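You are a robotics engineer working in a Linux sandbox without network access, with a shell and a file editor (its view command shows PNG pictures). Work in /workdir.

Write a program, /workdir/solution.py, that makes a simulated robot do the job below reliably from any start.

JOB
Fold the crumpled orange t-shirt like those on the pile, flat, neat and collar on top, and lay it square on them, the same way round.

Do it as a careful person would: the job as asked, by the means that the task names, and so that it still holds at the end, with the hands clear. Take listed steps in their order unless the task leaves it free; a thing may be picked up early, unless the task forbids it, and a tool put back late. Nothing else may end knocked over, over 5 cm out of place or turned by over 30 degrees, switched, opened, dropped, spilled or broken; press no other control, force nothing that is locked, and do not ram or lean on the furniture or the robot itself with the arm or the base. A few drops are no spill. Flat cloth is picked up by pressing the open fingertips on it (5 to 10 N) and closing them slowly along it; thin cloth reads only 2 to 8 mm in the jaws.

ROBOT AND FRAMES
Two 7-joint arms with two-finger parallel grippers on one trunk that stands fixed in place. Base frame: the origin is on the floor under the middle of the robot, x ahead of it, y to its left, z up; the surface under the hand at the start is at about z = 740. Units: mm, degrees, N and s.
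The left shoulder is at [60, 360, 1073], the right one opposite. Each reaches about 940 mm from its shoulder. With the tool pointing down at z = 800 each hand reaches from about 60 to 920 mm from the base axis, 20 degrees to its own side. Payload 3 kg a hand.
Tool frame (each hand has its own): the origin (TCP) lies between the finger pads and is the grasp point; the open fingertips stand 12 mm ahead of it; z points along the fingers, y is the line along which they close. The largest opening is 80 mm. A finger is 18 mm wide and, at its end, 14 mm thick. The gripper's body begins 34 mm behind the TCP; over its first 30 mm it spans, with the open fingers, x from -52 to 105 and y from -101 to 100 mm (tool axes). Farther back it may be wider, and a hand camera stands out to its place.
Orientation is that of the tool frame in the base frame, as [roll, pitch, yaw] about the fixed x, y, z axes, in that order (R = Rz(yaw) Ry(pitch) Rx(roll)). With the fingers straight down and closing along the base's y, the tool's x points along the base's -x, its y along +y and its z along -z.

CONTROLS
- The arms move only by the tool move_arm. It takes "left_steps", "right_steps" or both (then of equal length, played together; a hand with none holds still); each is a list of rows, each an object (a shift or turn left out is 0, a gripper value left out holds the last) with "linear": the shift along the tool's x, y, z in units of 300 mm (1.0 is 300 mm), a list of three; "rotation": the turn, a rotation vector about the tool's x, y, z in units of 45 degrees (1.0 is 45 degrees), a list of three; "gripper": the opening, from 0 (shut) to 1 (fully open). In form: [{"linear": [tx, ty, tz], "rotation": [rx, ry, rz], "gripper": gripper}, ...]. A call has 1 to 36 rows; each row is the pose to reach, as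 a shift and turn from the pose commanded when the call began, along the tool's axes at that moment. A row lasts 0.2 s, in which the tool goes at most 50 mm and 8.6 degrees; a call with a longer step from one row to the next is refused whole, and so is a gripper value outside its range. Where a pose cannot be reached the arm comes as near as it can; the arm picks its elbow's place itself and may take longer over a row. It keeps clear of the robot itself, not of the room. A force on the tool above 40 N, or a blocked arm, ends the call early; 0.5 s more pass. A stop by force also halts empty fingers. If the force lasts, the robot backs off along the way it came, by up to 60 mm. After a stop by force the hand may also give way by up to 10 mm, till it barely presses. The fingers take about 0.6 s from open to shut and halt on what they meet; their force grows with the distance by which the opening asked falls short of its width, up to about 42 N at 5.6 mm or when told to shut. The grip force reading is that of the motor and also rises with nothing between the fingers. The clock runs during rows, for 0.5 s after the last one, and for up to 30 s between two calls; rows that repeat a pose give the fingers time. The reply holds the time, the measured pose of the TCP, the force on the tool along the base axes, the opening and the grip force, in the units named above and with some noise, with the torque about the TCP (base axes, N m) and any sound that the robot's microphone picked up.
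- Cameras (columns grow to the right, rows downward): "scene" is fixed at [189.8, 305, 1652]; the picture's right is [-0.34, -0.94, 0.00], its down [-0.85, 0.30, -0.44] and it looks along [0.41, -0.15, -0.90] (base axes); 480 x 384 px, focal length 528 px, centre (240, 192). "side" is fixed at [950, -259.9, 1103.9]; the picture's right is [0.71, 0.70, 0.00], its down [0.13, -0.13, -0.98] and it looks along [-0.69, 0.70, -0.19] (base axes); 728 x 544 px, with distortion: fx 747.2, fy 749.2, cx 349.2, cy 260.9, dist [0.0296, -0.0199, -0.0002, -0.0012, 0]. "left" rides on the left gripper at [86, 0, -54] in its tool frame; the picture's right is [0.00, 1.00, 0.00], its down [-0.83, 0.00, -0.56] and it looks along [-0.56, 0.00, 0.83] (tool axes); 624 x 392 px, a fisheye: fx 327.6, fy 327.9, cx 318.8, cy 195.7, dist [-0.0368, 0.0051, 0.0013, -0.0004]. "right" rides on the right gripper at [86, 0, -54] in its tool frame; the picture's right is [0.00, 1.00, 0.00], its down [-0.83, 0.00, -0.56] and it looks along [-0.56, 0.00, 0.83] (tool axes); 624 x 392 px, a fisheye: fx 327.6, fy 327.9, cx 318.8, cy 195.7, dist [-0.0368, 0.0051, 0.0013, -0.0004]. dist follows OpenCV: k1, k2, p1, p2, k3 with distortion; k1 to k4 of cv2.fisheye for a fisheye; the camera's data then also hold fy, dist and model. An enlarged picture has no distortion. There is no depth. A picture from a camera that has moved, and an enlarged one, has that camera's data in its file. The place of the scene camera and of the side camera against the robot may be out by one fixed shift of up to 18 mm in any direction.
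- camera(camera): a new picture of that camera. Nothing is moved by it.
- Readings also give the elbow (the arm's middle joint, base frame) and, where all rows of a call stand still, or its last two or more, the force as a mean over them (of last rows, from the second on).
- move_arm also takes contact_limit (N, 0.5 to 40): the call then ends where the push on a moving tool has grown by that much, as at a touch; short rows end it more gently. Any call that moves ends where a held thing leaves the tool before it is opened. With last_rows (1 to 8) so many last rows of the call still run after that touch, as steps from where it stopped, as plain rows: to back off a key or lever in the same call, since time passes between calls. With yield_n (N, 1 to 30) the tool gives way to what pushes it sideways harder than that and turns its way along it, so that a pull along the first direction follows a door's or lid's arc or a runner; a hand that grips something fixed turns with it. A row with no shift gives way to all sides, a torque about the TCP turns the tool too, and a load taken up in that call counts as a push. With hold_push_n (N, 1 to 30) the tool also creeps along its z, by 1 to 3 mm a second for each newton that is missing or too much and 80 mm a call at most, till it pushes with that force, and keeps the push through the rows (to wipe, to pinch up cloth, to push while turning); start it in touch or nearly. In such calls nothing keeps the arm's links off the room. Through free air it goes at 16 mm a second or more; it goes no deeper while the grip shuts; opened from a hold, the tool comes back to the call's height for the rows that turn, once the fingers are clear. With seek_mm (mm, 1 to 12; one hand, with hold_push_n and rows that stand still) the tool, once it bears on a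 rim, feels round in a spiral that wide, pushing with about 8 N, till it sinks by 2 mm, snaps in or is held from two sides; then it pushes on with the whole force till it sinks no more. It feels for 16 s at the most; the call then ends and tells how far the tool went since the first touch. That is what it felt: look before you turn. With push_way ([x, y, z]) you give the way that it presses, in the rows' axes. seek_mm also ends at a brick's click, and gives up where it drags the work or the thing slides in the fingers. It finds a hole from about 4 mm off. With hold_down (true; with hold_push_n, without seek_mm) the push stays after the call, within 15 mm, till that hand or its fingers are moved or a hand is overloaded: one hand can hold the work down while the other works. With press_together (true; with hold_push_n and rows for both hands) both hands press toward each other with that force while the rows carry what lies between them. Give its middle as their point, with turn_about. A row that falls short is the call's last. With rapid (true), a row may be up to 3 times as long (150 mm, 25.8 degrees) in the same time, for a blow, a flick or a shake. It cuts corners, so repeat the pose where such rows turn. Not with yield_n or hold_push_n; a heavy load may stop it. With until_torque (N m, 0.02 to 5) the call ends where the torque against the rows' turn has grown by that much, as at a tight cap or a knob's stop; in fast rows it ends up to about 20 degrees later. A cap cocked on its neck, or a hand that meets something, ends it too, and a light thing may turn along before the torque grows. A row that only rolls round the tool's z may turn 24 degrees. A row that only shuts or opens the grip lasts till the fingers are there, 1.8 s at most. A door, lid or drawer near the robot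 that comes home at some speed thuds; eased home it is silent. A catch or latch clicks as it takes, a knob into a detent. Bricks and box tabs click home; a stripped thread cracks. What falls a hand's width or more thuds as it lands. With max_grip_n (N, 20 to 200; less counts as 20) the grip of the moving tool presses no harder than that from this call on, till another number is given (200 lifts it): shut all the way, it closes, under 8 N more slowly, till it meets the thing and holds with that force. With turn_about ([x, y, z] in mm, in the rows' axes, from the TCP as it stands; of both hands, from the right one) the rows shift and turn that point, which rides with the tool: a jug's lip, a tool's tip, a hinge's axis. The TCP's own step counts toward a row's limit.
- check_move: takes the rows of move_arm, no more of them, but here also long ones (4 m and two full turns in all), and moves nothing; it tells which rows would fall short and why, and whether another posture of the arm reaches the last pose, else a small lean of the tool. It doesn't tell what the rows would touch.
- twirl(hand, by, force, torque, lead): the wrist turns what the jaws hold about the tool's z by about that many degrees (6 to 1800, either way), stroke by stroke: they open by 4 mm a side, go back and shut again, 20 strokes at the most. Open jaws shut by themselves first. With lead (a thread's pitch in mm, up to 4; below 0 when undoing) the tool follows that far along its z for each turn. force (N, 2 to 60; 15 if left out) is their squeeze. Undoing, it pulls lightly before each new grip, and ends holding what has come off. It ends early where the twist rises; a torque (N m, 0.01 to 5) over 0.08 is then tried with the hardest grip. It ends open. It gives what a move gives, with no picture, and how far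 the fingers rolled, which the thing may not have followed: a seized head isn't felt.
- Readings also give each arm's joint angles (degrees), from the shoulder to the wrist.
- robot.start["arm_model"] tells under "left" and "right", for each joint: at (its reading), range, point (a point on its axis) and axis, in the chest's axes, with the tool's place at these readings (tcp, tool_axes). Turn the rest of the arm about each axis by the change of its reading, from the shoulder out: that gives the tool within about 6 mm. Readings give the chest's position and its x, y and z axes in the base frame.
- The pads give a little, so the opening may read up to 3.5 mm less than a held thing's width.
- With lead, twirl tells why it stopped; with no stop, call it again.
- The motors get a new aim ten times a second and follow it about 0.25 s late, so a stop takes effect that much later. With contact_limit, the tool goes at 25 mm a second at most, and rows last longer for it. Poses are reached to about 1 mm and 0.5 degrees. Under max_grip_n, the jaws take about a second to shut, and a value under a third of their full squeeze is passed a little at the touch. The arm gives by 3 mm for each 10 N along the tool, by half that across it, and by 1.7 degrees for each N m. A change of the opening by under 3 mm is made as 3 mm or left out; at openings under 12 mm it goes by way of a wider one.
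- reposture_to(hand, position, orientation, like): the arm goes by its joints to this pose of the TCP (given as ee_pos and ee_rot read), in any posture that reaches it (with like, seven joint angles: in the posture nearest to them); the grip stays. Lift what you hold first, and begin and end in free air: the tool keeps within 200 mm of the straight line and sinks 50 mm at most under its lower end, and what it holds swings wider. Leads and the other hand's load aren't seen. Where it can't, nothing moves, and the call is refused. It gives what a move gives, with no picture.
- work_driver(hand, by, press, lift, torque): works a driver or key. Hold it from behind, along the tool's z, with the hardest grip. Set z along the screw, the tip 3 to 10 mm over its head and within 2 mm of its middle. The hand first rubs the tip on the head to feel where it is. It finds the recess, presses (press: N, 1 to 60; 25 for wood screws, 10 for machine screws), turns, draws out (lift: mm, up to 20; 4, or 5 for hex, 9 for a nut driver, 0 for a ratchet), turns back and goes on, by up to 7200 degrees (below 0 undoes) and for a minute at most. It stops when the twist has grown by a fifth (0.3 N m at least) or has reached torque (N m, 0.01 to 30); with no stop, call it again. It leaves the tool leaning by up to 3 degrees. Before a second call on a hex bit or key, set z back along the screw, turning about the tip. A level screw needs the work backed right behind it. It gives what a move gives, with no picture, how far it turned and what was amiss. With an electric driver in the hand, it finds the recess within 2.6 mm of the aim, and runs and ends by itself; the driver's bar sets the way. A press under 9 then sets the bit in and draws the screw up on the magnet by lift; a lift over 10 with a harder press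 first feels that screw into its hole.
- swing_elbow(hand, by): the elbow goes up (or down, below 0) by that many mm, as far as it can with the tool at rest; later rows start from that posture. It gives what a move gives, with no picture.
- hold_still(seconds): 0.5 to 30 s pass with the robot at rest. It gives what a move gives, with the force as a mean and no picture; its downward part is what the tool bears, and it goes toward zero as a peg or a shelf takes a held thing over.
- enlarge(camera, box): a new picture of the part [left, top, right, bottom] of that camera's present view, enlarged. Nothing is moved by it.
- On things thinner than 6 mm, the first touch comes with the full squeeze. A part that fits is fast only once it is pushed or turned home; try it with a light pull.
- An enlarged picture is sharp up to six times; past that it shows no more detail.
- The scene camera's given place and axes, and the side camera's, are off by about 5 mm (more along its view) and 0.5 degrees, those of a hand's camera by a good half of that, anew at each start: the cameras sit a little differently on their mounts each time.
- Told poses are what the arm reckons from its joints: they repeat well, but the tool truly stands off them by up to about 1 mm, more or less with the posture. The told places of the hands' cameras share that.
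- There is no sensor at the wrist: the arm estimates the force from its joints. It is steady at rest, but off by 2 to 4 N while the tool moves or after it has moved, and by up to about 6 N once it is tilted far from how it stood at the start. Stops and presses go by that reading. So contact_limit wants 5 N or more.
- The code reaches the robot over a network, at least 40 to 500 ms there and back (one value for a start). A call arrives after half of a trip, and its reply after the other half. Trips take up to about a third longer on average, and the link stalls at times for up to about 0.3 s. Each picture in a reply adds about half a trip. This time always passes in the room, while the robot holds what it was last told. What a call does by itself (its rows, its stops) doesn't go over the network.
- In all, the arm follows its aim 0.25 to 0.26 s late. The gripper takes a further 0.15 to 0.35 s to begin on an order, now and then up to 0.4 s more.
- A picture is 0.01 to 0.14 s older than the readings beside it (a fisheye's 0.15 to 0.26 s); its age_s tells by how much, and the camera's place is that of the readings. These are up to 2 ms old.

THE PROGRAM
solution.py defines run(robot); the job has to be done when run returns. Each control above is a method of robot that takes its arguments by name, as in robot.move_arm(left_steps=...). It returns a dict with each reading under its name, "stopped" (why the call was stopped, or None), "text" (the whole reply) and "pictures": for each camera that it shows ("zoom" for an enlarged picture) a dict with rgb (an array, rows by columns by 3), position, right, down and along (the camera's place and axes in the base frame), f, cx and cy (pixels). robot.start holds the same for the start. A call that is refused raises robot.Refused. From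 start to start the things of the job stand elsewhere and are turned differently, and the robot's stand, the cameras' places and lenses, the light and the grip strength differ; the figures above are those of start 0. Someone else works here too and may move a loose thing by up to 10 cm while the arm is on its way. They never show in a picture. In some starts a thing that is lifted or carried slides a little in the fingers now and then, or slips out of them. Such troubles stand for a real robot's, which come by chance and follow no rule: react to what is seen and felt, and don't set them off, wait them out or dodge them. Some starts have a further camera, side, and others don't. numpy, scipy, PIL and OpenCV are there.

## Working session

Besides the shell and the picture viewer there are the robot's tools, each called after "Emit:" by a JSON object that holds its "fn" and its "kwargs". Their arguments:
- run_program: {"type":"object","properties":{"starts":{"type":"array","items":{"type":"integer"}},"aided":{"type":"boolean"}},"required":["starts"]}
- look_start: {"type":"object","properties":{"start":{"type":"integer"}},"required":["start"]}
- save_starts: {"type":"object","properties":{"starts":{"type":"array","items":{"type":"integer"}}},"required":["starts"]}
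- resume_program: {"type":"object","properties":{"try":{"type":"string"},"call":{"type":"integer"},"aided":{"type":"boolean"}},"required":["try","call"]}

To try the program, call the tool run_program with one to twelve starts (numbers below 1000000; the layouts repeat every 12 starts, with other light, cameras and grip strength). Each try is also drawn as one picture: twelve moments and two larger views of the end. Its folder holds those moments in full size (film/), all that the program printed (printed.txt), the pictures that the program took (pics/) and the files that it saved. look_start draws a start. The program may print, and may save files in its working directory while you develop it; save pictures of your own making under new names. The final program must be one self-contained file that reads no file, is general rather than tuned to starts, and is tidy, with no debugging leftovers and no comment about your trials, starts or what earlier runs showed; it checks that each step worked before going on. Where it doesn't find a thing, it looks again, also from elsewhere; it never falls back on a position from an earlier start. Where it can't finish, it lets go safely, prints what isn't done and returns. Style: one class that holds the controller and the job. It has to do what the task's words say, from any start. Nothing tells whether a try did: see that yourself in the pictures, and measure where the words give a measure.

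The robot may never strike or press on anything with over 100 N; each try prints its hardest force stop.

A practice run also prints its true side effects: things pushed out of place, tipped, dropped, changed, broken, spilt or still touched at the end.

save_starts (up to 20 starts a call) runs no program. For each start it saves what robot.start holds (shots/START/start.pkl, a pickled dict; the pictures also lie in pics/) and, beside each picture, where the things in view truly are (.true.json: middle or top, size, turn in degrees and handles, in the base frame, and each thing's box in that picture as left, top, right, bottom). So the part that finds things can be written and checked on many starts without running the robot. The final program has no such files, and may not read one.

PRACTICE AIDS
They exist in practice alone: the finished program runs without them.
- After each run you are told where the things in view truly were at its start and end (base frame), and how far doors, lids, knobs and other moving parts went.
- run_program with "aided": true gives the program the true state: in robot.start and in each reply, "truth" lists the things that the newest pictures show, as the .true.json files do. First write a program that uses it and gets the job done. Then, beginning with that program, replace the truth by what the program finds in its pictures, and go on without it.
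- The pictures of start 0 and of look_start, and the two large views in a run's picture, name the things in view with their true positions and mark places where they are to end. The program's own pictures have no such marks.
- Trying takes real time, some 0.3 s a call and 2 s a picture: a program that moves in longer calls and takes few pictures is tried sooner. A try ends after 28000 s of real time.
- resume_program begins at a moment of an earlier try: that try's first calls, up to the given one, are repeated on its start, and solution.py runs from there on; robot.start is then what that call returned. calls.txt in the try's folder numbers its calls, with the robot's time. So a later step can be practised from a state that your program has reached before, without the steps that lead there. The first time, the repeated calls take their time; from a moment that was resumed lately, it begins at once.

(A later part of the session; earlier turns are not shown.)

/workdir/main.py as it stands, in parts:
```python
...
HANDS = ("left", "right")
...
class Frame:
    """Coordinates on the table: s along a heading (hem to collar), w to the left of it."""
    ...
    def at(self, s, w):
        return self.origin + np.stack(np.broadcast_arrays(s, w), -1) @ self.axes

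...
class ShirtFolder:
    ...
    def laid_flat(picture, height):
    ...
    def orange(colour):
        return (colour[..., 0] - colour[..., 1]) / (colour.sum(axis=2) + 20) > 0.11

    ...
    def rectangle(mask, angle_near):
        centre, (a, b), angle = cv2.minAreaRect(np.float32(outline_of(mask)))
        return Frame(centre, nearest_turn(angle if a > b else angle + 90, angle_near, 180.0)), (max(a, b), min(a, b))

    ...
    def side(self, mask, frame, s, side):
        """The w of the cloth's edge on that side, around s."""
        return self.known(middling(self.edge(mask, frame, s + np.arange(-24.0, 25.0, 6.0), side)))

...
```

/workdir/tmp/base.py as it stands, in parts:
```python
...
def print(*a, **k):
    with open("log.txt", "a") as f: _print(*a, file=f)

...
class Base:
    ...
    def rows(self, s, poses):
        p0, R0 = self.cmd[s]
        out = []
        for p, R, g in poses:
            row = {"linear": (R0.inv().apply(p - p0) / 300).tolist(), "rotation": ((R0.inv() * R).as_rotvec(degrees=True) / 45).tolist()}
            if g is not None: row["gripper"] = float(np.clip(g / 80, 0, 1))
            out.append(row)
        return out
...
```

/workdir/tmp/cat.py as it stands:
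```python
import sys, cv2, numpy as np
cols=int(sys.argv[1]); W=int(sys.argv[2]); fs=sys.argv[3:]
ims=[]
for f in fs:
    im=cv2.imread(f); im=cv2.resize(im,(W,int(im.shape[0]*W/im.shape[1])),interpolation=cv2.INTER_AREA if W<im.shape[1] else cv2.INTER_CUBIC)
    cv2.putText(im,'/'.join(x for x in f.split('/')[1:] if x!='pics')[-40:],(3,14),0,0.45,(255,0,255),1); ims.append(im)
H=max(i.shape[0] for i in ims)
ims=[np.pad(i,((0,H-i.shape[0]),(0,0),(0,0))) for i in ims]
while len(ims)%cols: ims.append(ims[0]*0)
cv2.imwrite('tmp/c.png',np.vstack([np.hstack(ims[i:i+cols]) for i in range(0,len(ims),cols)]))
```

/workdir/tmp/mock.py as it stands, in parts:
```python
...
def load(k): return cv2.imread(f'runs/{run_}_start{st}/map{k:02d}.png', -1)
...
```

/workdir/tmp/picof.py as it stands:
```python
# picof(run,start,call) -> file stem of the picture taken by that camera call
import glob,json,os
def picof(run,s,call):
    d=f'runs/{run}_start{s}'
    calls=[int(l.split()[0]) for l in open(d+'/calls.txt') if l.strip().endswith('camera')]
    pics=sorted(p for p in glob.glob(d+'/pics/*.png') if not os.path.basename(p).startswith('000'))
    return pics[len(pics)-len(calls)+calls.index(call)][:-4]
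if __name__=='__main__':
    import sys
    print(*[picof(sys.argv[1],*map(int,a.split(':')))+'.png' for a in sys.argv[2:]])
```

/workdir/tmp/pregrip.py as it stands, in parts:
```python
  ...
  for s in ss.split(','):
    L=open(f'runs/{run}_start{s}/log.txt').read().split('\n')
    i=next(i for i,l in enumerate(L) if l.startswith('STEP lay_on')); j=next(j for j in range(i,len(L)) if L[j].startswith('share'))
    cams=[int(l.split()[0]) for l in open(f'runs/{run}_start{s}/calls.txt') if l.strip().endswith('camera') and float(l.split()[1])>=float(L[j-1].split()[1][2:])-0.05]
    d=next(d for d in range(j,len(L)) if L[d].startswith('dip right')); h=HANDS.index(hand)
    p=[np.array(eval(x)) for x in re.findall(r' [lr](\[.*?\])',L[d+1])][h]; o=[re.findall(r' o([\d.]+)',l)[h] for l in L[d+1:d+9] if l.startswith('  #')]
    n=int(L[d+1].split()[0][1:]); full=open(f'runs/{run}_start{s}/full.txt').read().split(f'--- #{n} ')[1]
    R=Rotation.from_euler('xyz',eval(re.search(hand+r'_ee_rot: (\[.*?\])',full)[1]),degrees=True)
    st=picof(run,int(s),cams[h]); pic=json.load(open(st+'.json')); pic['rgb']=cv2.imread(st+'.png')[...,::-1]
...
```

View /workdir/tmp/c.png

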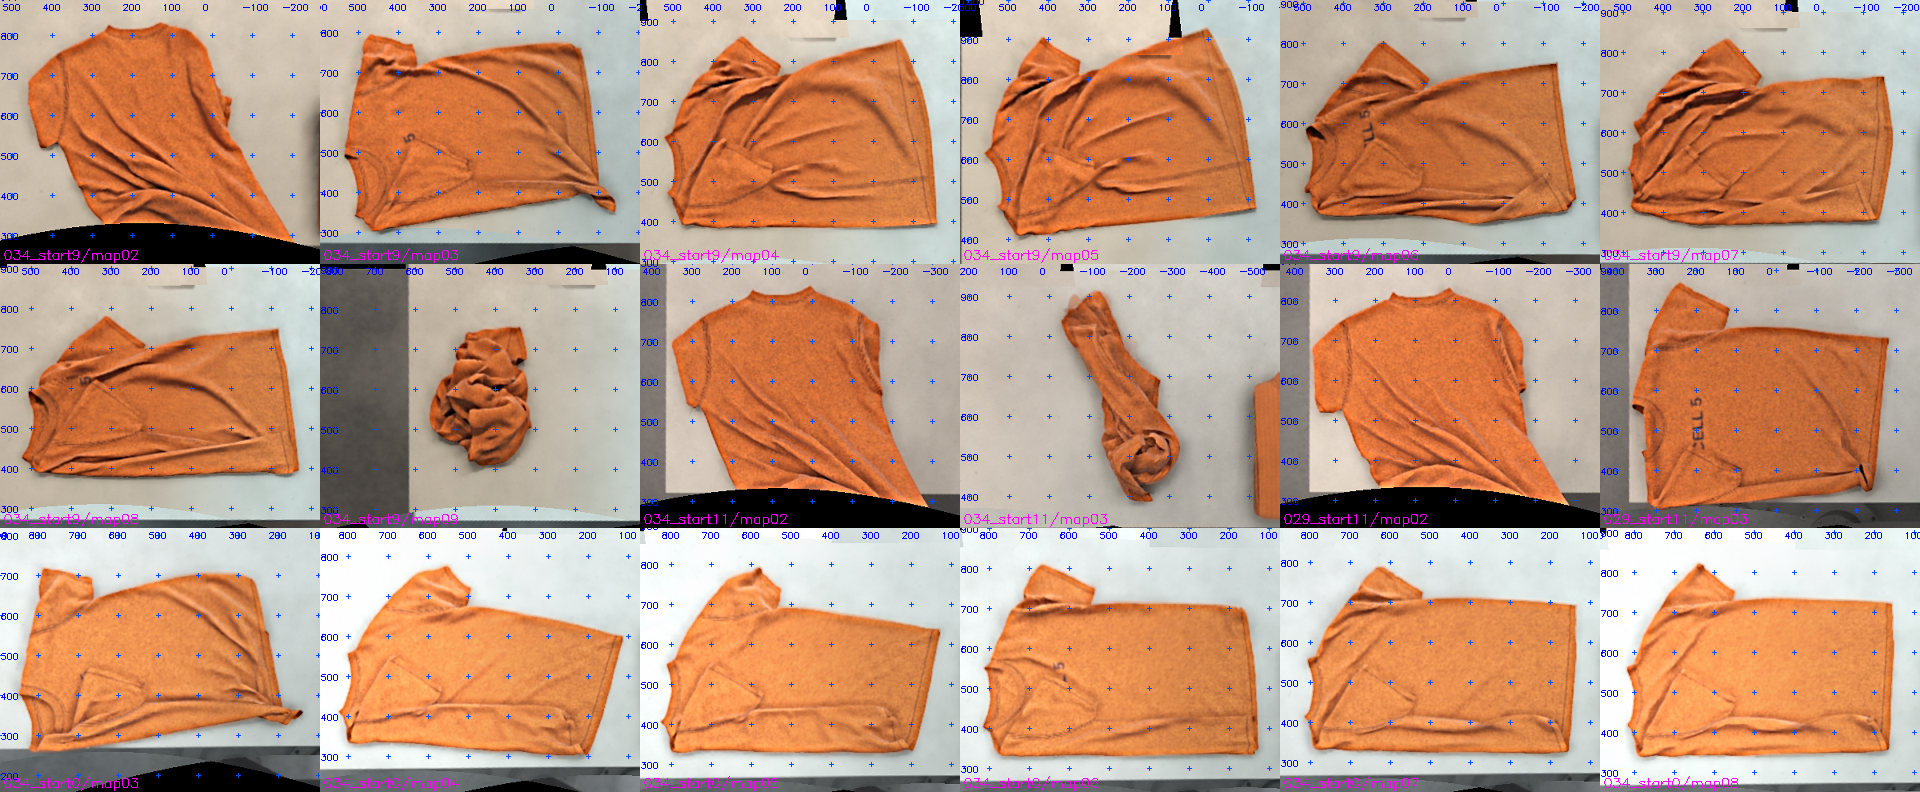

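```bash
cd /workdir && for s in 0 1 2 3 4 5 6 7 8 9 10 11; do echo -n "s$s: "; python -c "
import cv2,glob
f=sorted(glob.glob('runs/034_start$s/snap*_1.png')); print(cv2.imread(f[0]).shape[1],[x[-8:-6] for x in f])"; done; cat tmp/fliptab.py | head -30; python tmp/fliptab.py 034 0,1,2,3,4,5,6,7,8,9,10 | cut -c1-200
```

```text
s0: 728 ['01', '02', '03', '05', '06', '08', '09', '10', '12']
s1: 728 ['01', '02', '03', '04', '05', '07', '08', '09', '10', '11']
s2: 728 ['01', '02', '03', '04', '05', '06', '07', '08', '09']
s3: 728 ['01', '02', '03', '04', '05', '06', '07', '08', '10']
s4: 728 ['01', '02', '03', '05', '06', '07', '09', '10', '11']
s5: 728 ['01', '02', '03', '04', '05', '06', '07', '08']
s6: 728 ['01', '02', '03', '04', '05', '06', '08', '09', '10']
s7: 728 ['01', '02', '03', '04', '05', '06', '07', '08', '09']
s8: 728 ['01', '02', '03', '04', '05', '06', '07', '08', '09']
s9: 728 ['01', '02', '03', '05', '06', '07']
s10: 728 ['01', '02', '03', '04', '05', '06', '08']
s11: 728 ['01']
import sys,re,cv2,numpy as np
sys.path.insert(0,'.')
from main import *
np.set_printoptions(precision=1,suppress=True,legacy="1.25")
run=sys.argv[1]
f=ShirtFolder.__new__(ShirtFolder); f.right_edge=-1e9
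for s in sys.argv[2].split(','):
    d=f'runs/{run}_start{s}'; L=open(d+'/log.txt').read().split('\n'); step=None; n=0
    for l in L:
        if l.startswith('work'): work=np.array([float(x) for x in re.findall(r'-?[\d.]+',l)])
        if l.startswith('STEP'): step=l.split()[1]; moves=[]
        if l.startswith('  #') and step: moves.append(l)
        if l.startswith('map') and step=='fold_near_side':
            k=int(l.split()[1]); m=cv2.imread(f'{d}/map{k:02d}.png',-1)[...,3]==255; n+=1
            chest,c,fl=f.chest_frame(m); hem,miss,sl=f.hem_frame(m); tip=f.sleeve_tip(m,chest)
            held=[x for x in moves if max(float(o) for o in re.findall(r' o([\d.]+)',x))<12]
            top=max(held,key=lambda x:eval(re.search(r'l(\[.*?\])',x)[1])[2])
            print(f's{s} m{k} f{n} work',np.int32(work),'top',re.findall(r'[lr]\[.*?\]',top),re.findall(r' o([\d.]+)',top),'far',f.farthest_x('left',work[1]+633,543)-work[0].round(),f.farthest_x('right',work[1]+15,466)-work[0].round(),
                  '| tipx %d tipw %d tips %d near %d hemw %d ang %d col %.2f flank %.2f miss %d slant %.1f'%(tip[0]-work[0],-chest.of(tip)[1],chest.of(tip)[0],f.side(m,chest,-90,1),f.side(m,hem,70,1),chest.angle,c,fl,miss,sl))
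            step=None
s0 m4 f1 work [477 133] top ['l[867,756,1298]', 'r[789,154,1219]'] ['3.2', '4.1'] far 392.0 342.0 | tipx 296 tipw 330 tips -204 near 132 hemw 320 ang 81 col 0.90 flank 0.44 miss 4 slant 2.9
s0 m6 f2 work [478 132] top ['l[862,763,1296]', 'r[792,148,1218]'] ['4.1', '4.1'] far 392.0 352.0 | tipx 329 tipw 333 tips -141 near 145 hemw 370 ang 88 col 0.86 flank 0.51 miss 12 slant -8.5
s0 m7 f3 work [478 132] top ['l[862,762,1298]', 'r[793,148,1219]'] ['4.1', '4.1'] far 392.0 352.0 | tipx 309 tipw 329 tips -150 near 133 hemw 377 ang 84 col 0.80 flank 0.39 miss 5 slant -1.9
s1 m4 f1 work [ 530 -216] top ['l[933,412,1299]', 'r[845,-198,1218]'] ['3.8', '3.1'] far 430.0 430.0 | tipx 324 tipw 355 tips -165 near 121 hemw 365 ang 91 col 0.64 flank 0.86 miss 4 slant 1.2
s1 m5 f2 work [ 530 -216] top ['l[935,417,1295]', 'r[844,-201,1217]'] ['3.1', '3.1'] far 430.0 430.0 | tipx 336 tipw 354 tips -163 near 129 hemw 364 ang 90 col 0.83 flank 0.75 miss 7 slant -2.3
s1 m6 f3 work [ 530 -216] top ['l[936,418,1296]', 'r[845,-201,1216]'] ['4.2', '3.8'] far 430.0 430.0 | tipx 330 tipw 336 tips -148 near 140 hemw 372 ang 87 col 0.89 flank 0.63 miss 4 slant 0.0
s2 m4 f1 work [ 530 -173] top ['l[934,458,1295]', 'r[844,-158,1218]'] ['4.1', '4.1'] far 430.0 430.0 | tipx 356 tipw 359 tips -163 near 146 hemw 367 ang 87 col 0.93 flank 0.81 miss 0 slant -1.4
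s3 m4 f1 work [ 570 -116] top ['l[945,514,1295]', 'r[885,-101,1217]'] ['3.8', '3.4'] far 380.0 370.0 | tipx 342 tipw 350 tips -170 near 140 hemw 375 ang 88 col 0.94 flank 0.75 miss 2 slant 0.4
s3 m6 f2 work [ 570 -117] top ['l[946,514,1294]', 'r[883,-102,1216]'] ['4.6', '4.3'] far 380.0 370.0 | tipx 312 tipw 349 tips -164 near 126 hemw 371 ang 93 col 0.72 flank 0.66 miss 8 slant 0.0
s3 m7 f3 work [ 570 -117] top ['l[946,511,1296]', 'r[883,-102,1217]'] ['3.6', '4.8'] far 380.0 370.0 | tipx 328 tipw 362 tips -169 near 114 hemw 375 ang 90 col 0.55 flank 0.68 miss 5 slant -1.1
s3 m8 f4 work [ 570 -117] top ['l[945,513,1296]', 'r[883,-102,1218]'] ['3.6', '2.4'] far 380.0 370.0 | tipx 296 tipw 340 tips -175 near 115 hemw 380 ang 90 col 0.69 flank 0.41 miss 5 slant -1.9
s3 m9 f5 work [ 570 -115] top ['l[945,513,1295]', 'r[883,-101,1218]'] ['3.8', '4.1'] far 380.0 370.0 | tipx 306 tipw 337 tips -180 near 122 hemw 369 ang 87 col 0.73 flank 0.39 miss 4 slant -1.7
s4 m4 f1 work [ 566 -129] top ['l[945,502,1294]', 'r[881,-115,1218]'] ['4.0', '4.2'] far 384.0 374.0 | tipx 338 tipw 338 tips -163 near 146 hemw 379 ang 88 col 0.94 flank 0.61 miss 0 slant 1.6
s4 m7 f2 work [ 566 -129] top ['l[945,503,1295]', 'r[879,-114,1217]'] ['2.5', '3.6'] far 384.0 374.0 | tipx 302 tipw 348 tips -155 near 117 hemw 340 ang 91 col 0.77 flank 0.68 miss 7 slant 0.0
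s4 m8 f3 work [ 566 -129] top ['l[945,500,1294]', 'r[879,-113,1218]'] ['3.4', '3.6'] far 384.0 374.0 | tipx 314 tipw 336 tips -151 near 137 hemw 378 ang 90 col 0.86 flank 0.43 miss 5 slant 0.5
s4 m11 f4 work [ 566 -129] top ['l[946,503,1294]', 'r[879,-115,1217]'] ['3.1', '2.1'] far 384.0 374.0 | tipx 322 tipw 367 tips -177 near 88 hemw 320 ang 94 col 0.50 flank 0.84 miss 41 slant -20.4
s5 m4 f1 work [ 568 -172] top ['l[954,459,1295]', 'r[882,-156,1218]'] ['3.9', '3.0'] far 392.0 382.0 | tipx 344 tipw 358 tips -171 near 136 hemw 378 ang 90 col 0.93 flank 0.77 miss 2 slant 2.4
s6 m4 f1 work [ 570 -168] top ['l[952,461,1300]', 'r[883,-152,1218]'] ['3.9', '4.4'] far 390.0 380.0 | tipx 324 tipw 344 tips -163 near 136 hemw 373 ang 88 col 0.77 flank 0.65 miss 5 slant 1.9
s6 m6 f2 work [ 570 -168] top ['l[954,463,1295]', 'r[882,-153,1218]'] ['2.6', '3.6'] far 390.0 380.0 | tipx 314 tipw 340 tips -155 near 149 hemw 378 ang 90 col 0.89 flank 0.58 miss 6 slant 0.0
s6 m7 f3 work [ 570 -168] top ['l[955,460,1294]', 'r[884,-153,1217]'] ['4.2', '3.9'] far 390.0 380.0 | tipx 304 tipw 324 tips -151 near 135 hemw 382 ang 90 col 0.81 flank 0.36 miss 4 slant 0.7
s6 m10 f4 work [ 570 -168] top ['l[952,464,1300]', 'r[881,-154,1217]'] ['3.1', '4.7'] far 390.0 380.0 | tipx 294 tipw 334 tips -146 near 153 hemw 365 ang 87 col 0.88 flank 0.55 miss 7 slant 1.4
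s6 m11 f5 work [ 570 -168] top ['l[952,461,1300]', 'r[882,-151,1218]'] ['4.2', '3.9'] far 390.0 380.0 | tipx 286 tipw 332 tips -150 near 112 hemw 378 ang 87 col 0.63 flank 0.39 miss 3 slant -1.3
s7 m4 f1 work [ 530 -164] top ['l[934,466,1296]', 'r[843,-151,1217]'] ['2.4', '4.2'] far 430.0 420.0 | tipx 344 tipw 350 tips -158 near 140 hemw 376 ang 88 col 0.94 flank 0.53 miss 0 slant 0.6
s8 m4 f1 work [568 -12] top ['l[916,618,1294]', 'r[883,2,1217]'] ['4.7', '3.9'] far 352.0 332.0 | tipx 328 tipw 344 tips -157 near 138 hemw 364 ang 88 col 0.88 flank 0.64 miss 2 slant -1.0
s9 m4 f1 work [ 530 -168] top ['l[935,464,1295]', 'r[844,-155,1218]'] ['4.1', '2.2'] far 430.0 420.0 | tipx 332 tipw 321 tips -194 near 151 hemw 450 ang 91 col 0.92 flank 0.25 miss 9 slant -1.9
s9 m6 f2 work [ 530 -170] top ['l[932,461,1300]', 'r[841,-152,1219]'] ['3.8', '4.1'] far 430.0 420.0 | tipx 274 tipw 312 tips -170 near 131 hemw 370 ang 85 col 0.77 flank 0.19 miss 4 slant 0.7
s9 m7 f3 work [ 530 -170] top ['l[935,460,1294]', 'r[845,-152,1218]'] ['2.4', '4.3'] far 430.0 420.0 | tipx 302 tipw 358 tips -189 near 114 hemw 357 ang 76 col 0.39 flank 0.61 miss 7 slant -1.7
s9 m8 f4 work [ 530 -170] top ['l[934,461,1294]', 'r[843,-155,1218]'] ['4.3', '4.1'] far 430.0 420.0 | tipx 252 tipw 288 tips -177 near 113 hemw 353 ang 85 col 0.83 flank 0.14 miss 5 slant -2.4
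s9 m9 f5 work [ 530 -169] top ['l[936,466,1295]', 'r[844,-156,1219]'] ['4.8', '0.0'] far 430.0 420.0 | tipx 226 tipw 184 tips -130 near 144 hemw 101 ang 66 col 0.63 flank 0.02 miss 57 slant 47.7
s10 m4 f1 work [476 134] top ['l[869,763,1296]', 'r[789,146,1220]'] ['3.6', '3.4'] far 393.0 343.0 | tipx 349 tipw 354 tips -161 near 142 hemw 370 ang 87 col 0.93 flank 0.74 miss 2 slant 2.3
```

```bash
cd /workdir && python tmp/cat.py 4 470 runs/034_start3/snap0{2,3,5,6}_1.png runs/034_start6/snap0{2,3,5,6}_1.png runs/034_start9/snap0{2,3,5,6}_1.png; python -c "
import json
for s in (3,6,9):
    import glob; f=sorted(glob.glob(f'runs/034_start{s}/pics/*side.json'))[0]; j=json.load(open(f)); print(j['position'],j['along'])"
```

```text
[195.3, -539.4, 1195.6] [0.5136, 0.8062, -0.2938]
[1116.4, 318.8, 1198.5] [-0.8294, -0.4215, -0.3667]
[133.5, 627.7, 1159.0] [0.4325, -0.8567, -0.2809]
```

View /workdir/tmp/c.png

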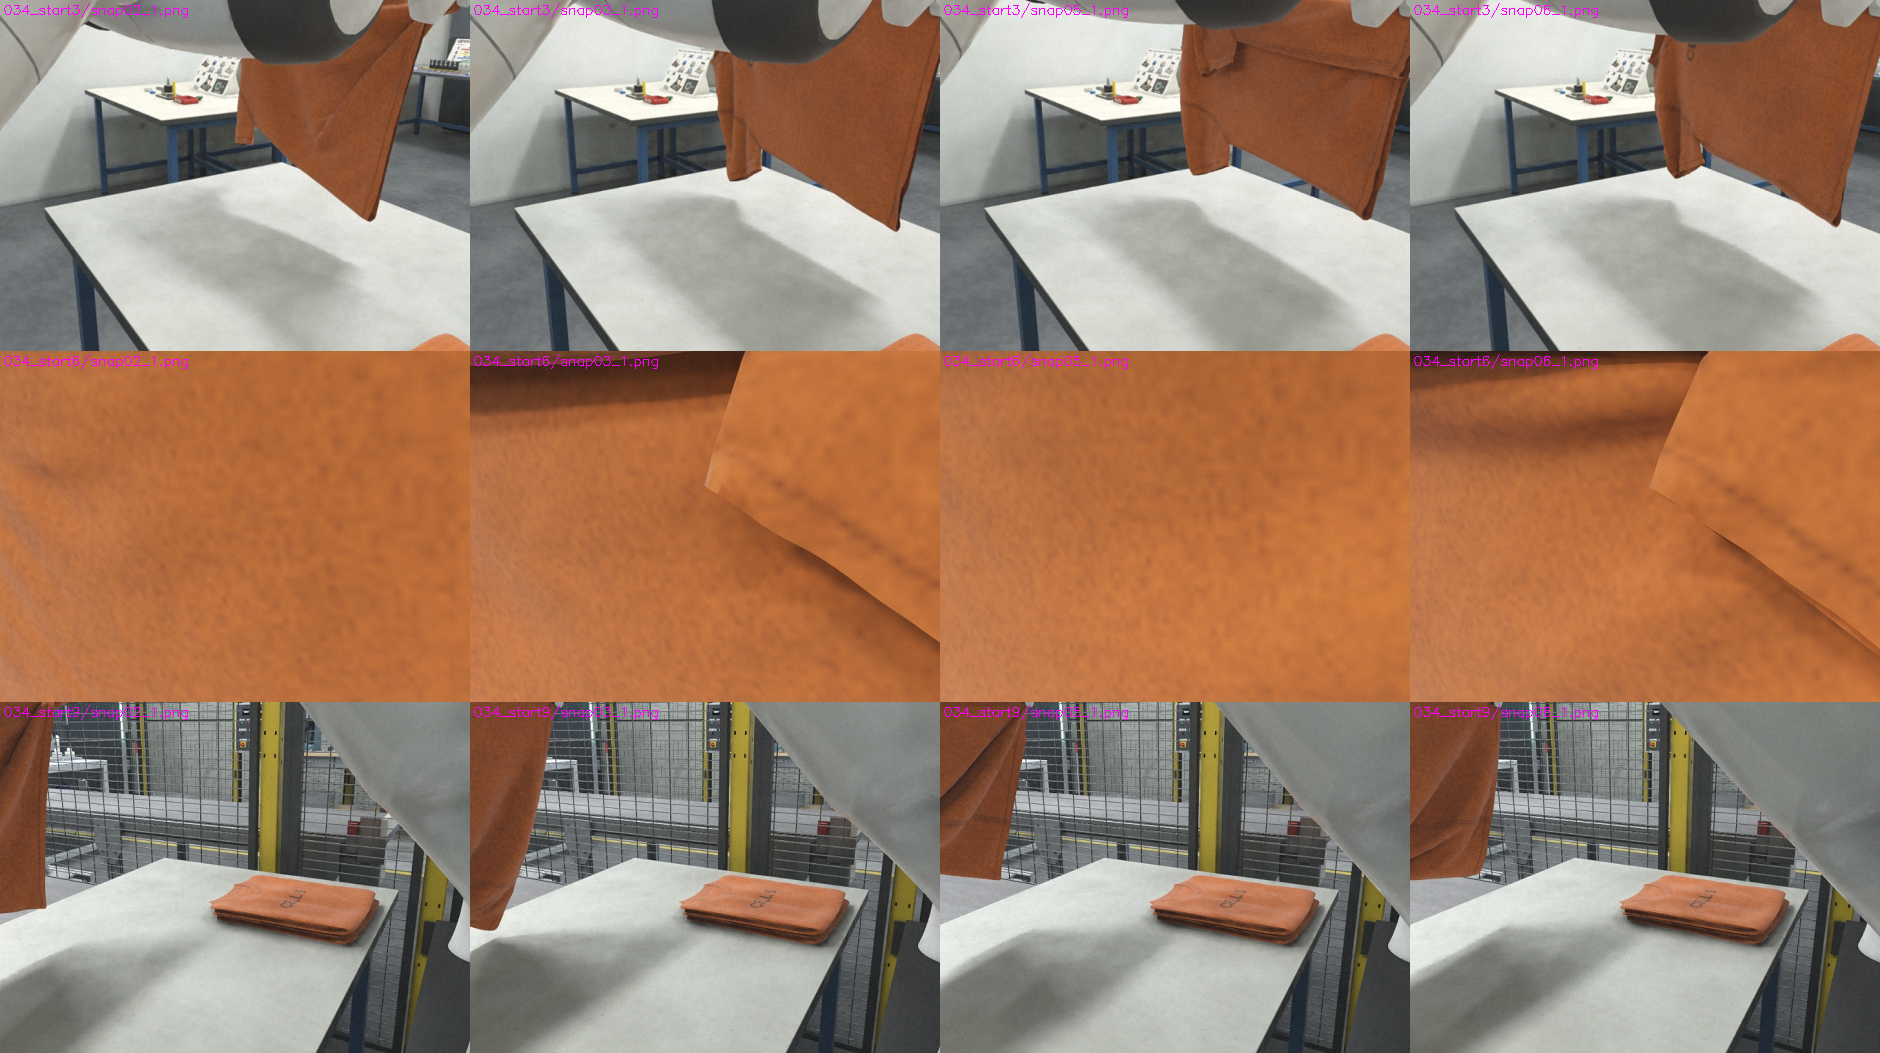

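```bash
cd /workdir
cat > tmp/pinchtab.py <<'E'
# pinchtab.py STEP hand RUN... : edge distance seen close up, force, openings
import sys,re,cv2,json,glob,numpy as np
sys.path.insert(0,'tmp'); sys.path.insert(0,'.')
from picof import picof
import main
from main import *
step,hand=sys.argv[1:3]; h=HANDS.index(hand); rows=[]; T=[]
for run in sys.argv[3:]:
  for d in sorted(glob.glob(f'runs/{run}_start*')):
    s=int(d.split('start')[1]); L=open(d+'/log.txt').read().split('\n'); F=open(d+'/full.txt').read()
    for i in [i for i,l in enumerate(L) if l.startswith('STEP '+step)]:
        e=next((e for e in range(i+1,len(L)) if L[e].startswith(('STEP','print'))),len(L))
        for j in [j for j in range(i,e) if L[j].startswith('share '+hand) and int(L[j].split()[3])>1000]:
            m=max(m for m in range(j) if L[m].startswith('  #')); call=int(L[m].split()[0][1:])+sum(L[x].startswith('share') for x in range(m,j+1))
            mv=[l for l in L[j:e] if l.startswith('  #')]; o=[float(re.findall(r' o([\d.]+)',l)[h]) for l in mv]
            c=next((c for c in range(len(o)) if o[c]<o[0]-3),None)
            if c is None: continue
            k=next(k for k in range(c,len(o)) if o[k]<14); r=next((r for r in range(k,len(o)) if o[r]>20),len(o))
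            full=F.split(f'--- {mv[c-1].split()[0]} ')[1]; g=lambda n: np.array(eval(re.search(hand+'_'+n+r': (\[.*?\])',full)[1]))
            p=g('ee_pos'); R=Rotation.from_euler('xyz',g('ee_rot'),degrees=True)
            st=picof(run,s,call); pic=json.load(open(st+'.json')); pic['rgb']=cv2.imread(st+'.png')[...,::-1]
            main.MAP_X,main.MAP_Y=np.meshgrid(p[0]+np.arange(60,-60,-.6),p[1]+np.arange(60,-60,-.6),indexing='ij')
            col,_=ShirtFolder.laid_flat(pic,4.0); t=np.uint8(col[...,::-1]).copy(); om=ShirtFolder.orange(col)
            y=R.apply([0,1,0]); tip=R.apply([0,0,12]); ed=[]
            for a in (-1,1):
                q=R.apply([[x,a*(o[0]/2+yy),12] for x,yy in((-9,0),(9,0),(9,14),(-9,14))]); cv2.polylines(t,[np.int32(100-q[:,1::-1]/.6)],True,(255,0,0),1)
                u=np.arange(0,55.); px=np.int32(100-(tip[:2]+a*u[:,None]*y[:2])/.6).clip(0,199); ins=om[px[:,0],px[:,1]]; ed.append((u[ins].max() if ins.any() else -1, p[2]+q[:,2].min()-740))
            ed.sort(); rows.append((ed[0][0]-o[0]/2,f'{run} s{s:<2} edge-finger {ed[0][0]-o[0]/2:5.1f} z out {ed[0][1]:.1f} in {ed[1][1]:.1f} F {g("contact_force")[2]:4.1f} o {o[k]} -> {min(o[k:r])}'))
            cv2.putText(t,f'{run} s{s} {o[k]} {min(o[k:r])}',(3,16),0,.5,(255,0,0),1); T.append((min(o[k:r]),t))
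for r in sorted(rows): print(r[1])
T=[t for _,t in sorted(T,key=lambda x:x[0])]; T+=[0*T[0]]*(-len(T)%9)
cv2.imwrite('tmp/c.png',np.vstack([np.hstack(T[i:i+9]) for i in range(0,len(T),9)]))
E
python tmp/pinchtab.py fold_near right 029 034 | pr -2 -t -w 150
```

```text
034 s4	edge-finger -18.1 z out 6.3 in 6.3 F  7.1 o 4.0 -> 3.6		   029 s4  edge-finger	32.0 z out 2.7 in 3.0 F	 6.3 o 4.0 -> 3.8
034 s6	edge-finger -17.9 z out 4.5 in 4.7 F  5.8 o 3.9 -> 3.6		   029 s4  edge-finger	32.0 z out 3.0 in 3.1 F	 6.7 o 4.6 -> 4.2
029 s6	edge-finger -16.7 z out 4.5 in 4.5 F  5.1 o 4.7 -> 4.2		   029 s6  edge-finger	32.0 z out 2.8 in 2.9 F	 5.3 o 3.9 -> 3.6
034 s6	edge-finger -15.9 z out 4.6 in 4.8 F  5.3 o 3.1 -> 3.1		   029 s8  edge-finger	32.0 z out 2.8 in 3.2 F	 5.5 o 4.4 -> 3.9
034 s3	edge-finger -13.9 z out 4.8 in 4.6 F  6.4 o 4.8 -> 4.1		   029 s9  edge-finger	32.0 z out 2.6 in 2.8 F	 5.7 o 3.8 -> 3.6
029 s4	edge-finger -13.1 z out 4.4 in 4.4 F  6.4 o 4.6 -> 2.3		   034 s0  edge-finger	32.0 z out 2.8 in 2.9 F	 2.6 o 4.1 -> 4.1
034 s4	edge-finger -12.9 z out 7.4 in 7.1 F  6.1 o 4.6 -> 2.1		   034 s3  edge-finger	32.0 z out 3.0 in 3.1 F	 5.7 o 4.3 -> 3.8
029 s8	edge-finger -11.9 z out 4.2 in 4.5 F  6.2 o 5.2 -> 4.4		   034 s3  edge-finger	32.0 z out 3.1 in 3.1 F	 6.6 o 5.0 -> 4.8
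034 s6	edge-finger -10.1 z out 4.3 in 4.5 F  3.6 o 5.5 -> 4.7		   034 s6  edge-finger	32.0 z out 3.6 in 3.6 F	 5.3 o 2.9 -> 2.6
034 s9	edge-finger  11.1 z out 1.8 in 2.1 F  6.5 o 2.4 -> 2.4		   034 s9  edge-finger	32.0 z out 2.6 in 2.6 F	 6.8 o 4.3 -> 4.1
034 s0	edge-finger  21.1 z out 3.0 in 3.2 F  5.4 o 2.6 -> 2.6		   034 s9  edge-finger	32.0 z out 2.8 in 3.1 F	 4.5 o 4.3 -> 0.0
029 s0	edge-finger  26.0 z out 2.5 in 2.8 F  5.5 o 4.8 -> 4.1		   034 s1  edge-finger	32.1 z out 3.0 in 3.2 F	 6.8 o 3.5 -> 3.1
034 s9	edge-finger  27.8 z out 2.2 in 2.4 F  4.5 o 4.3 -> 3.6		   034 s1  edge-finger	32.1 z out 3.1 in 3.4 F	 6.6 o 2.8 -> 2.8
034 s10 edge-finger  28.0 z out 3.1 in 3.1 F  2.6 o 3.4 -> 3.2		   034 s5  edge-finger	32.1 z out 2.6 in 2.6 F	 5.8 o 3.3 -> 3.0
034 s4	edge-finger  28.9 z out 2.8 in 2.8 F  6.7 o 3.8 -> 3.8		   029 s2  edge-finger	32.1 z out 2.6 in 2.8 F	 4.2 o 3.7 -> 3.7
029 s5	edge-finger  31.8 z out 2.5 in 2.8 F  7.0 o 3.3 -> 3.3		   029 s3  edge-finger	32.1 z out 3.1 in 3.2 F	 5.0 o 2.2 -> 2.2
029 s11 edge-finger  31.9 z out 3.0 in 3.0 F  6.0 o 5.3 -> 4.8		   029 s4  edge-finger	32.1 z out 2.8 in 2.9 F	 5.0 o 4.8 -> 4.4
029 s3	edge-finger  31.9 z out 3.0 in 3.2 F  6.4 o 4.1 -> 3.8		   029 s6  edge-finger	32.1 z out 3.0 in 3.2 F	 5.1 o 3.4 -> 3.1
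029 s1	edge-finger  31.9 z out 3.3 in 3.3 F  5.3 o 3.8 -> 3.8		   029 s8  edge-finger	32.1 z out 2.7 in 2.8 F	 6.1 o 3.9 -> 3.9
029 s4	edge-finger  31.9 z out 2.6 in 2.6 F  6.2 o 4.8 -> 4.4		   034 s3  edge-finger	32.1 z out 3.0 in 3.1 F	 6.1 o 3.6 -> 3.1
029 s4	edge-finger  31.9 z out 2.8 in 3.0 F  4.9 o 4.0 -> 4.0		   034 s3  edge-finger	32.1 z out 3.0 in 3.1 F	 6.6 o 4.6 -> 2.4
029 s5	edge-finger  31.9 z out 2.3 in 2.4 F  7.5 o 3.6 -> 3.6		   034 s6  edge-finger	32.1 z out 3.0 in 3.2 F	 6.4 o 3.9 -> 3.6
029 s5	edge-finger  31.9 z out 2.4 in 2.6 F  7.1 o 3.6 -> 3.3		   034 s6  edge-finger	32.1 z out 3.1 in 3.3 F	 4.6 o 3.9 -> 3.9
034 s1	edge-finger  31.9 z out 3.1 in 3.2 F  6.6 o 3.5 -> 3.1		   034 s6  edge-finger	32.1 z out 3.2 in 3.3 F	 3.6 o 4.4 -> 4.4
034 s1	edge-finger  31.9 z out 3.1 in 3.3 F  7.6 o 3.8 -> 3.8		   034 s9  edge-finger	32.1 z out 2.6 in 2.7 F	 6.9 o 4.6 -> 4.3
034 s4	edge-finger  31.9 z out 2.8 in 3.0 F  4.3 o 4.6 -> 4.2		   034 s9  edge-finger	32.1 z out 3.3 in 3.6 F	 5.5 o 4.6 -> 2.2
029 s0	edge-finger  32.0 z out 2.5 in 2.6 F  3.9 o 4.1 -> 3.9		   029 s10 edge-finger	32.2 z out 3.1 in 3.1 F	 4.6 o 3.6 -> 3.2
029 s0	edge-finger  32.0 z out 2.5 in 2.7 F  4.2 o 4.1 -> 3.9		   034 s7  edge-finger	32.2 z out 3.0 in 3.3 F	 5.5 o 4.6 -> 4.2
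029 s0	edge-finger  32.0 z out 2.6 in 2.7 F  5.2 o 3.6 -> 3.6		   029 s11 edge-finger	32.2 z out 3.6 in 3.8 F	 4.0 o 3.2 -> 3.2
029 s11 edge-finger  32.0 z out 2.9 in 3.0 F  4.7 o 4.2 -> 4.1		   029 s4  edge-finger	32.2 z out 2.5 in 2.7 F	 5.9 o 3.8 -> 3.1
029 s7	edge-finger  32.0 z out 3.5 in 3.6 F  4.5 o 4.4 -> 4.2		   029 s5  edge-finger	32.2 z out 3.0 in 3.4 F	 4.5 o 2.4 -> 2.4
034 s0	edge-finger  32.0 z out 2.5 in 2.5 F  4.9 o 4.1 -> 3.9		   034 s0  edge-finger	32.2 z out 2.3 in 2.4 F	 4.8 o 4.2 -> 4.1
034 s2	edge-finger  32.0 z out 2.5 in 2.7 F  4.4 o 4.1 -> 4.1		   034 s4  edge-finger	32.2 z out 2.7 in 2.8 F	 5.3 o 3.8 -> 3.6
029 s0	edge-finger  32.0 z out 2.4 in 2.4 F  4.2 o 3.4 -> 3.2		   034 s8  edge-finger	32.3 z out 2.8 in 2.8 F	 6.1 o 4.2 -> 3.9
029 s11 edge-finger  32.0 z out 2.7 in 2.8 F  8.8 o 4.2 -> 4.1
```

```bash
cd /workdir && python tmp/pinchtab.py fold_far right 029 034 | sort > tmp/a.txt;  python tmp/pinchtab.py fold_far left 029 034 | sort | cut -c8- > tmp/b.txt; paste tmp/a.txt tmp/b.txt | sed 's/edge-finger//g'; cat > tmp/fartab.py <<'E'
import sys,re,glob,numpy as np
for run in sys.argv[1:]:
  for d in sorted(glob.glob(f'runs/{run}_start*')):
    L=open(d+'/log.txt').read().split('\n')
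    for i in [i for i,l in enumerate(L) if l.startswith('STEP fold_far')]:
        a=max(k for k in range(i) if L[k].startswith('map')); b=next((k for k in range(i,len(L)) if L[k].startswith('map')),None)
        st=next((l for l in L[b:b+5] if l.startswith('strip')),None) if b else None
        if not st: continue
        own=[np.array(eval(re.search(r'own (\[\[.*?\]\])',L[k])[1])) for k in (a,b)]; n=np.argmin(own[0][:2,0]); sl=2+np.argmin(own[0][2:,0])
        held=[l for l in L[i:b] if l.startswith('  #') and max(float(o) for o in re.findall(r' o([\d.]+)',l))<12]
        P=[np.array(eval(x)) for x in re.findall(r' [lr](\[.*?\])',held[-1])]; bu=np.array(eval(st[st.index('[['):])).sum(0)
        print(d[5:],L[b].split()[1],'o',re.findall(r' o([\d.]+)',held[-1]),'near hem moved',own[1][n,0]-own[0][n,0],'near sleeve',own[1][sl,0]-own[0][sl,0],'hem corner-grip',(own[1][1-n]-P[1])[:2],'tip-grip',(own[1][5-sl]-P[0])[:2],'top',L[b].split()[5],'width',bu[[0,2,6,8,10,11]])
E
python tmp/fartab.py 029 034
```

```text
029 s0   -20.9 z out 1.8 in 2.0 F  3.5 o 2.0 -> 2.0	    0.0 z out -0.5 in -0.5 F  9.1 o 3.2 -> 3.1
029 s1    -7.9 z out 3.0 in 3.2 F  2.6 o 3.5 -> 3.5	   -1.9 z out 2.4 in 2.2 F  4.5 o 3.8 -> 3.8
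029 s10  -18.0 z out 2.1 in 2.4 F  6.3 o 2.4 -> 2.4	   -5.0 z out 3.0 in 3.0 F  6.0 o 4.8 -> 4.8
029 s11  -14.0 z out 2.5 in 2.7 F  6.9 o 4.1 -> 3.7	   -3.0 z out 2.2 in 2.2 F  4.6 o 4.2 -> 4.1
029 s2   -11.9 z out 2.4 in 2.5 F  3.2 o 4.1 -> 4.1	    0.0 z out 2.4 in 2.6 F  4.6 o 4.1 -> 4.1
029 s3   -15.9 z out 2.6 in 3.0 F  5.2 o 4.6 -> 2.4	   -0.9 z out 3.3 in 3.6 F  1.3 o 3.6 -> 3.6
029 s4   -23.1 z out 2.8 in 3.1 F  4.5 o 2.3 -> 2.3	    0.1 z out 2.3 in 2.3 F  5.0 o 4.6 -> 4.6
029 s5   -18.1 z out 2.7 in 2.7 F  5.3 o 2.4 -> 2.4	   -1.9 z out 2.6 in 2.6 F  5.7 o 4.5 -> 4.2
029 s6   -18.9 z out 2.9 in 3.1 F  2.9 o 2.6 -> 2.6	    2.1 z out 2.0 in 2.2 F  7.4 o 4.4 -> 3.6
029 s6   -21.9 z out 2.8 in 3.0 F  4.0 o 2.1 -> 2.1	   -0.9 z out 2.3 in 2.3 F  4.6 o 5.2 -> 5.2
029 s7   -19.0 z out 2.8 in 2.9 F  3.8 o 2.6 -> 2.6	   -2.0 z out 2.3 in 2.7 F  5.2 o 4.4 -> 4.4
029 s8   -14.9 z out 2.2 in 2.4 F  4.9 o 3.4 -> 3.4	    2.1 z out 1.3 in 1.3 F  5.6 o 6.0 -> 5.5
029 s8   -15.9 z out 2.6 in 2.4 F  5.7 o 3.1 -> 3.1	   -8.9 z out 1.7 in 1.8 F  6.2 o 4.4 -> 4.2
029 s9   -10.9 z out 2.4 in 2.6 F  6.5 o 2.6 -> 2.6	  -10.9 z out 2.7 in 2.4 F  3.7 o 5.5 -> 5.3
034 s0   -19.0 z out 2.0 in 2.0 F  2.9 o 4.2 -> 4.1	   -8.0 z out 0.1 in -0.2 F  2.7 o 4.9 -> 4.8
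034 s1   -11.9 z out 2.8 in 3.0 F  7.0 o 4.2 -> 2.8	    3.1 z out 2.3 in 2.3 F  4.2 o 4.5 -> 4.5
034 s10  -17.0 z out 2.9 in 2.7 F  3.8 o 4.0 -> 2.8	   -0.8 z out 2.7 in 3.0 F  4.8 o 5.2 -> 4.8
034 s2    -9.0 z out 2.1 in 2.2 F  4.9 o 4.4 -> 4.1	   -1.0 z out 2.7 in 2.5 F  4.6 o 4.4 -> 4.4
034 s3   -10.9 z out 2.4 in 2.5 F  7.1 o 2.4 -> 2.4	    8.1 z out 2.5 in 2.5 F  5.8 o 4.3 -> 4.1
034 s3   -11.9 z out 3.0 in 2.8 F  5.3 o 4.8 -> 2.4	   -0.9 z out 2.2 in 2.4 F  5.0 o 3.8 -> 3.4
034 s4   -14.1 z out 2.2 in 2.2 F  3.9 o 2.3 -> 2.1	    4.9 z out 1.8 in 1.9 F  5.8 o 6.1 -> 5.0
034 s4   -14.9 z out 2.2 in 2.1 F  4.3 o 4.0 -> 4.0	    7.1 z out 1.7 in 2.0 F  5.8 o 4.4 -> 4.4
034 s5   -11.1 z out 2.3 in 2.2 F  5.9 o 3.3 -> 3.0	    0.1 z out 2.3 in 2.4 F  5.0 o 4.2 -> 4.2
034 s6   -13.9 z out 2.9 in 2.9 F  2.2 o 4.9 -> 4.7	    3.1 z out 2.9 in 2.7 F  1.8 o 4.2 -> 4.2
034 s6   -20.9 z out 2.2 in 2.5 F  5.9 o 3.6 -> 2.1	    5.1 z out 2.2 in 2.3 F  4.2 o 4.7 -> 4.7
034 s7   -12.0 z out 2.5 in 2.4 F  5.8 o 3.3 -> 2.9	    1.0 z out 2.8 in 2.8 F  2.9 o 4.4 -> 4.2
034 s8    -9.9 z out 2.4 in 2.6 F  5.3 o 2.6 -> 2.6	  -10.9 z out 1.3 in 1.3 F  6.5 o 4.4 -> 4.4
029_start0 9 o ['3.1', '2.0'] near hem moved 7 near sleeve -2 hem corner-grip [ 58 -32] tip-grip [58  2] top 798.0 width [ -3   2  -4  -5   8 -21]
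029_start1 5 o ['3.8', '3.5'] near hem moved 9 near sleeve 1 hem corner-grip [-10 -22] tip-grip [ 1 10] top 767.0 width [-9 -1 -5 -5  4  6]
029_start10 5 o ['4.8', '2.4'] near hem moved 13 near sleeve -1 hem corner-grip [ -2 -21] tip-grip [13 -1] top 785.0 width [ -9  -2 -13 -15  -3  -5]
029_start11 7 o ['4.1', '3.7'] near hem moved 11 near sleeve 1 hem corner-grip [-12 -15] tip-grip [23 -4] top 779.0 width [-13  -3  -5  -5   4   3]
029_start2 5 o ['4.1', '4.1'] near hem moved 8 near sleeve -1 hem corner-grip [-23  -9] tip-grip [-4  4] top 771.0 width [ -9  -1 -11 -15  -2   1]
029_start3 5 o ['3.6', '2.4'] near hem moved 14 near sleeve 1 hem corner-grip [-33 -16] tip-grip [ 10 -16] top 776.0 width [-15 -11 -11 -11  -2  -5]
029_start4 7 o ['4.6', '2.3'] near hem moved 15 near sleeve -1 hem corner-grip [ 38 -23] tip-grip [21 -1] top 778.0 width [ -6  -8 -14 -12  -1 -20]
029_start5 7 o ['4.2', '2.4'] near hem moved 11 near sleeve -10 hem corner-grip [-17 -21] tip-grip [  2 -12] top 777.0 width [-21  -3  -9  -9  -4  -5]
029_start6 5 o ['3.6', '2.6'] near hem moved 14 near sleeve 4 hem corner-grip [-22 -25] tip-grip [-6 -9] top 772.0 width [-16 -13 -17 -21 -15 -15]
029_start6 8 o ['5.2', '2.1'] near hem moved 12 near sleeve 1 hem corner-grip [ 16 -24] tip-grip [ 4 -1] top 776.0 width [-5  2 -3 -5 -4 -1]
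029_start7 5 o ['4.4', '2.6'] near hem moved 5 near sleeve -1 hem corner-grip [ -9 -18] tip-grip [-15  -1] top 775.0 width [ -9  -7 -13 -17  -7  -5]
029_start8 5 o ['4.2', '3.4'] near hem moved 15 near sleeve 1 hem corner-grip [-31 -22] tip-grip [-39  -3] top 769.0 width [-21 -11 -21 -23 -17 -23]
029_start8 8 o ['5.5', '3.1'] near hem moved 12 near sleeve -7 hem corner-grip [-26 -25] tip-grip [-31 -10] top 781.0 width [-31 -29 -37 -29 -17 -23]
029_start9 5 o ['5.3', '2.6'] near hem moved 11 near sleeve 1 hem corner-grip [ -6 -14] tip-grip [26  3] top 785.0 width [-5  0  2 -3  2  7]
034_start0 9 o ['4.8', '4.1'] near hem moved 10 near sleeve 11 hem corner-grip [  3 -31] tip-grip [22 -1] top 785.0 width [-11 -11 -19 -23 -10  -7]
034_start1 8 o ['4.5', '2.8'] near hem moved 14 near sleeve 2 hem corner-grip [-12 -18] tip-grip [-7 -2] top 772.0 width [-21 -11 -15 -17 -11  -7]
034_start10 5 o ['4.8', '2.8'] near hem moved 15 near sleeve 1 hem corner-grip [ -8 -20] tip-grip [-1  3] top 771.0 width [-9 -3 -7 -5  2  3]
034_start2 5 o ['4.4', '4.1'] near hem moved 7 near sleeve 1 hem corner-grip [-19 -21] tip-grip [0 7] top 774.0 width [-7 -1 -3 -5  0  5]
034_start3 5 o ['4.1', '2.4'] near hem moved 3 near sleeve 0 hem corner-grip [-32 -18] tip-grip [ 13 -26] top 779.0 width [-23 -11 -17 -23 -17 -13]
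034_start4 6 o ['5.0', '2.1'] near hem moved 19 near sleeve 5 hem corner-grip [-11 -10] tip-grip [-8 -7] top 791.0 width [-35 -27 -25 -28 -16 -17]
034_start4 10 o ['4.4', '4.0'] near hem moved 21 near sleeve 3 hem corner-grip [-19  -6] tip-grip [13  1] top 782.0 width [-47 -38 -31 -31 -22 -17]
034_start5 5 o ['4.2', '3.0'] near hem moved 2 near sleeve 2 hem corner-grip [ -5 -20] tip-grip [ 17 -19] top 772.0 width [-7 -1 -4 -5  2 -1]
034_start6 5 o ['4.2', '2.1'] near hem moved 16 near sleeve -2 hem corner-grip [  0 -24] tip-grip [  3 -11] top 783.0 width [-11  -9 -17 -13  -2 -11]
034_start6 9 o ['4.7', '4.7'] near hem moved 18 near sleeve -6 hem corner-grip [ -8 -20] tip-grip [ 18 -14] top 781.0 width [-16 -14 -27 -27  -7 -23]
034_start7 5 o ['4.2', '2.9'] near hem moved 14 near sleeve -1 hem corner-grip [-14 -22] tip-grip [-3 -1] top 771.0 width [ -7  -5 -13 -13  -4   3]
034_start8 5 o ['4.4', '2.6'] near hem moved 9 near sleeve 1 hem corner-grip [ -7 -26] tip-grip [  6 -19] top 776.0 width [ -1   1 -11 -11  -4  -1]
```

```bash
cd /workdir && cat > tmp/liftview.py <<'E'
# liftview.py RUN:starts ... : early-lift pictures laid flat around each hand
import sys,re,cv2,json,numpy as np
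sys.path.insert(0,'tmp'); sys.path.insert(0,'.')
from picof import picof
import main
from main import *
T={h:[] for h in HANDS}
for arg in sys.argv[1:]:
  run,ss=arg.split(':')
  for s in ss.split(','):
    L=open(f'runs/{run}_start{s}/log.txt').read().split('\n')
    i=next(i for i,l in enumerate(L) if l.startswith('STEP lay_on')); d=next(d for d in range(i,len(L)) if L[d].startswith('dip right')); j=next(j for j in range(d,len(L)) if L[j].startswith('share'))
    ang=float(re.search(r'\] (\S+)',next(l for l in L[i:] if l.startswith('packet')))[1])
    for h,hand in enumerate(HANDS):
        p=[np.array(eval(x)) for x in re.findall(r' [lr](\[.*?\])',L[j-1])][h]
        st=picof(run,int(s),int(L[j-1].split()[0][1:])+3+h); pic=json.load(open(st+'.json')); pic['rgb']=cv2.imread(st+'.png')[...,::-1]
        w,ss_=np.meshgrid((2*h-1)*np.arange(70,-50,-1.),np.arange(-60,120,1.),indexing='ij'); q=Frame(p[:2],ang).at(ss_,w); main.MAP_X,main.MAP_Y=q[...,0],q[...,1]
        col,good=ShirtFolder.laid_flat(pic,4.0); col*=(0.5+0.5*(good>0))[...,None]; t=np.uint8(col[...,::-1]).copy(); om=ShirtFolder.orange(col)&(good>0)
        cv2.drawMarker(t,(60,70),(255,0,0)); cv2.rectangle(t,(60+35,70-28),(60+65,70-8),(0,255,0))
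        cv2.putText(t,f'{run} s{s} {om[42:62,95:125].mean():.2f}',(3,16),0,.5,(255,0,0),1); T[hand].append(t)
R=[]
for h in HANDS:
    t=T[h]+[0*T[h][0]]*(-len(T[h])%8); R+=[np.hstack(t[i:i+8]) for i in range(0,len(t),8)]
cv2.imwrite('tmp/c.png',cv2.resize(np.vstack(R),None,fx=1.3,fy=1.3))
E
python tmp/liftview.py 034:2,7,8 029:1 034:0,1,5,10 029:2,3,5,6,7,8,9,11
```

```text
Traceback (most recent call last):
  File "/workdir/tmp/liftview.py", line 16, in <module>
    st=picof(run,int(s),int(L[j-1].split()[0][1:])+3+h); pic=json.load(open(st+'.json')); pic['rgb']=cv2.imread(st+'.png')[...,::-1]
  File "/workdir/tmp/picof.py", line 7, in picof
    return pics[len(pics)-len(calls)+calls.index(call)][:-4]
                                     ~~~~~~~~~~~^^^^^^
ValueError: 174 is not in list
```

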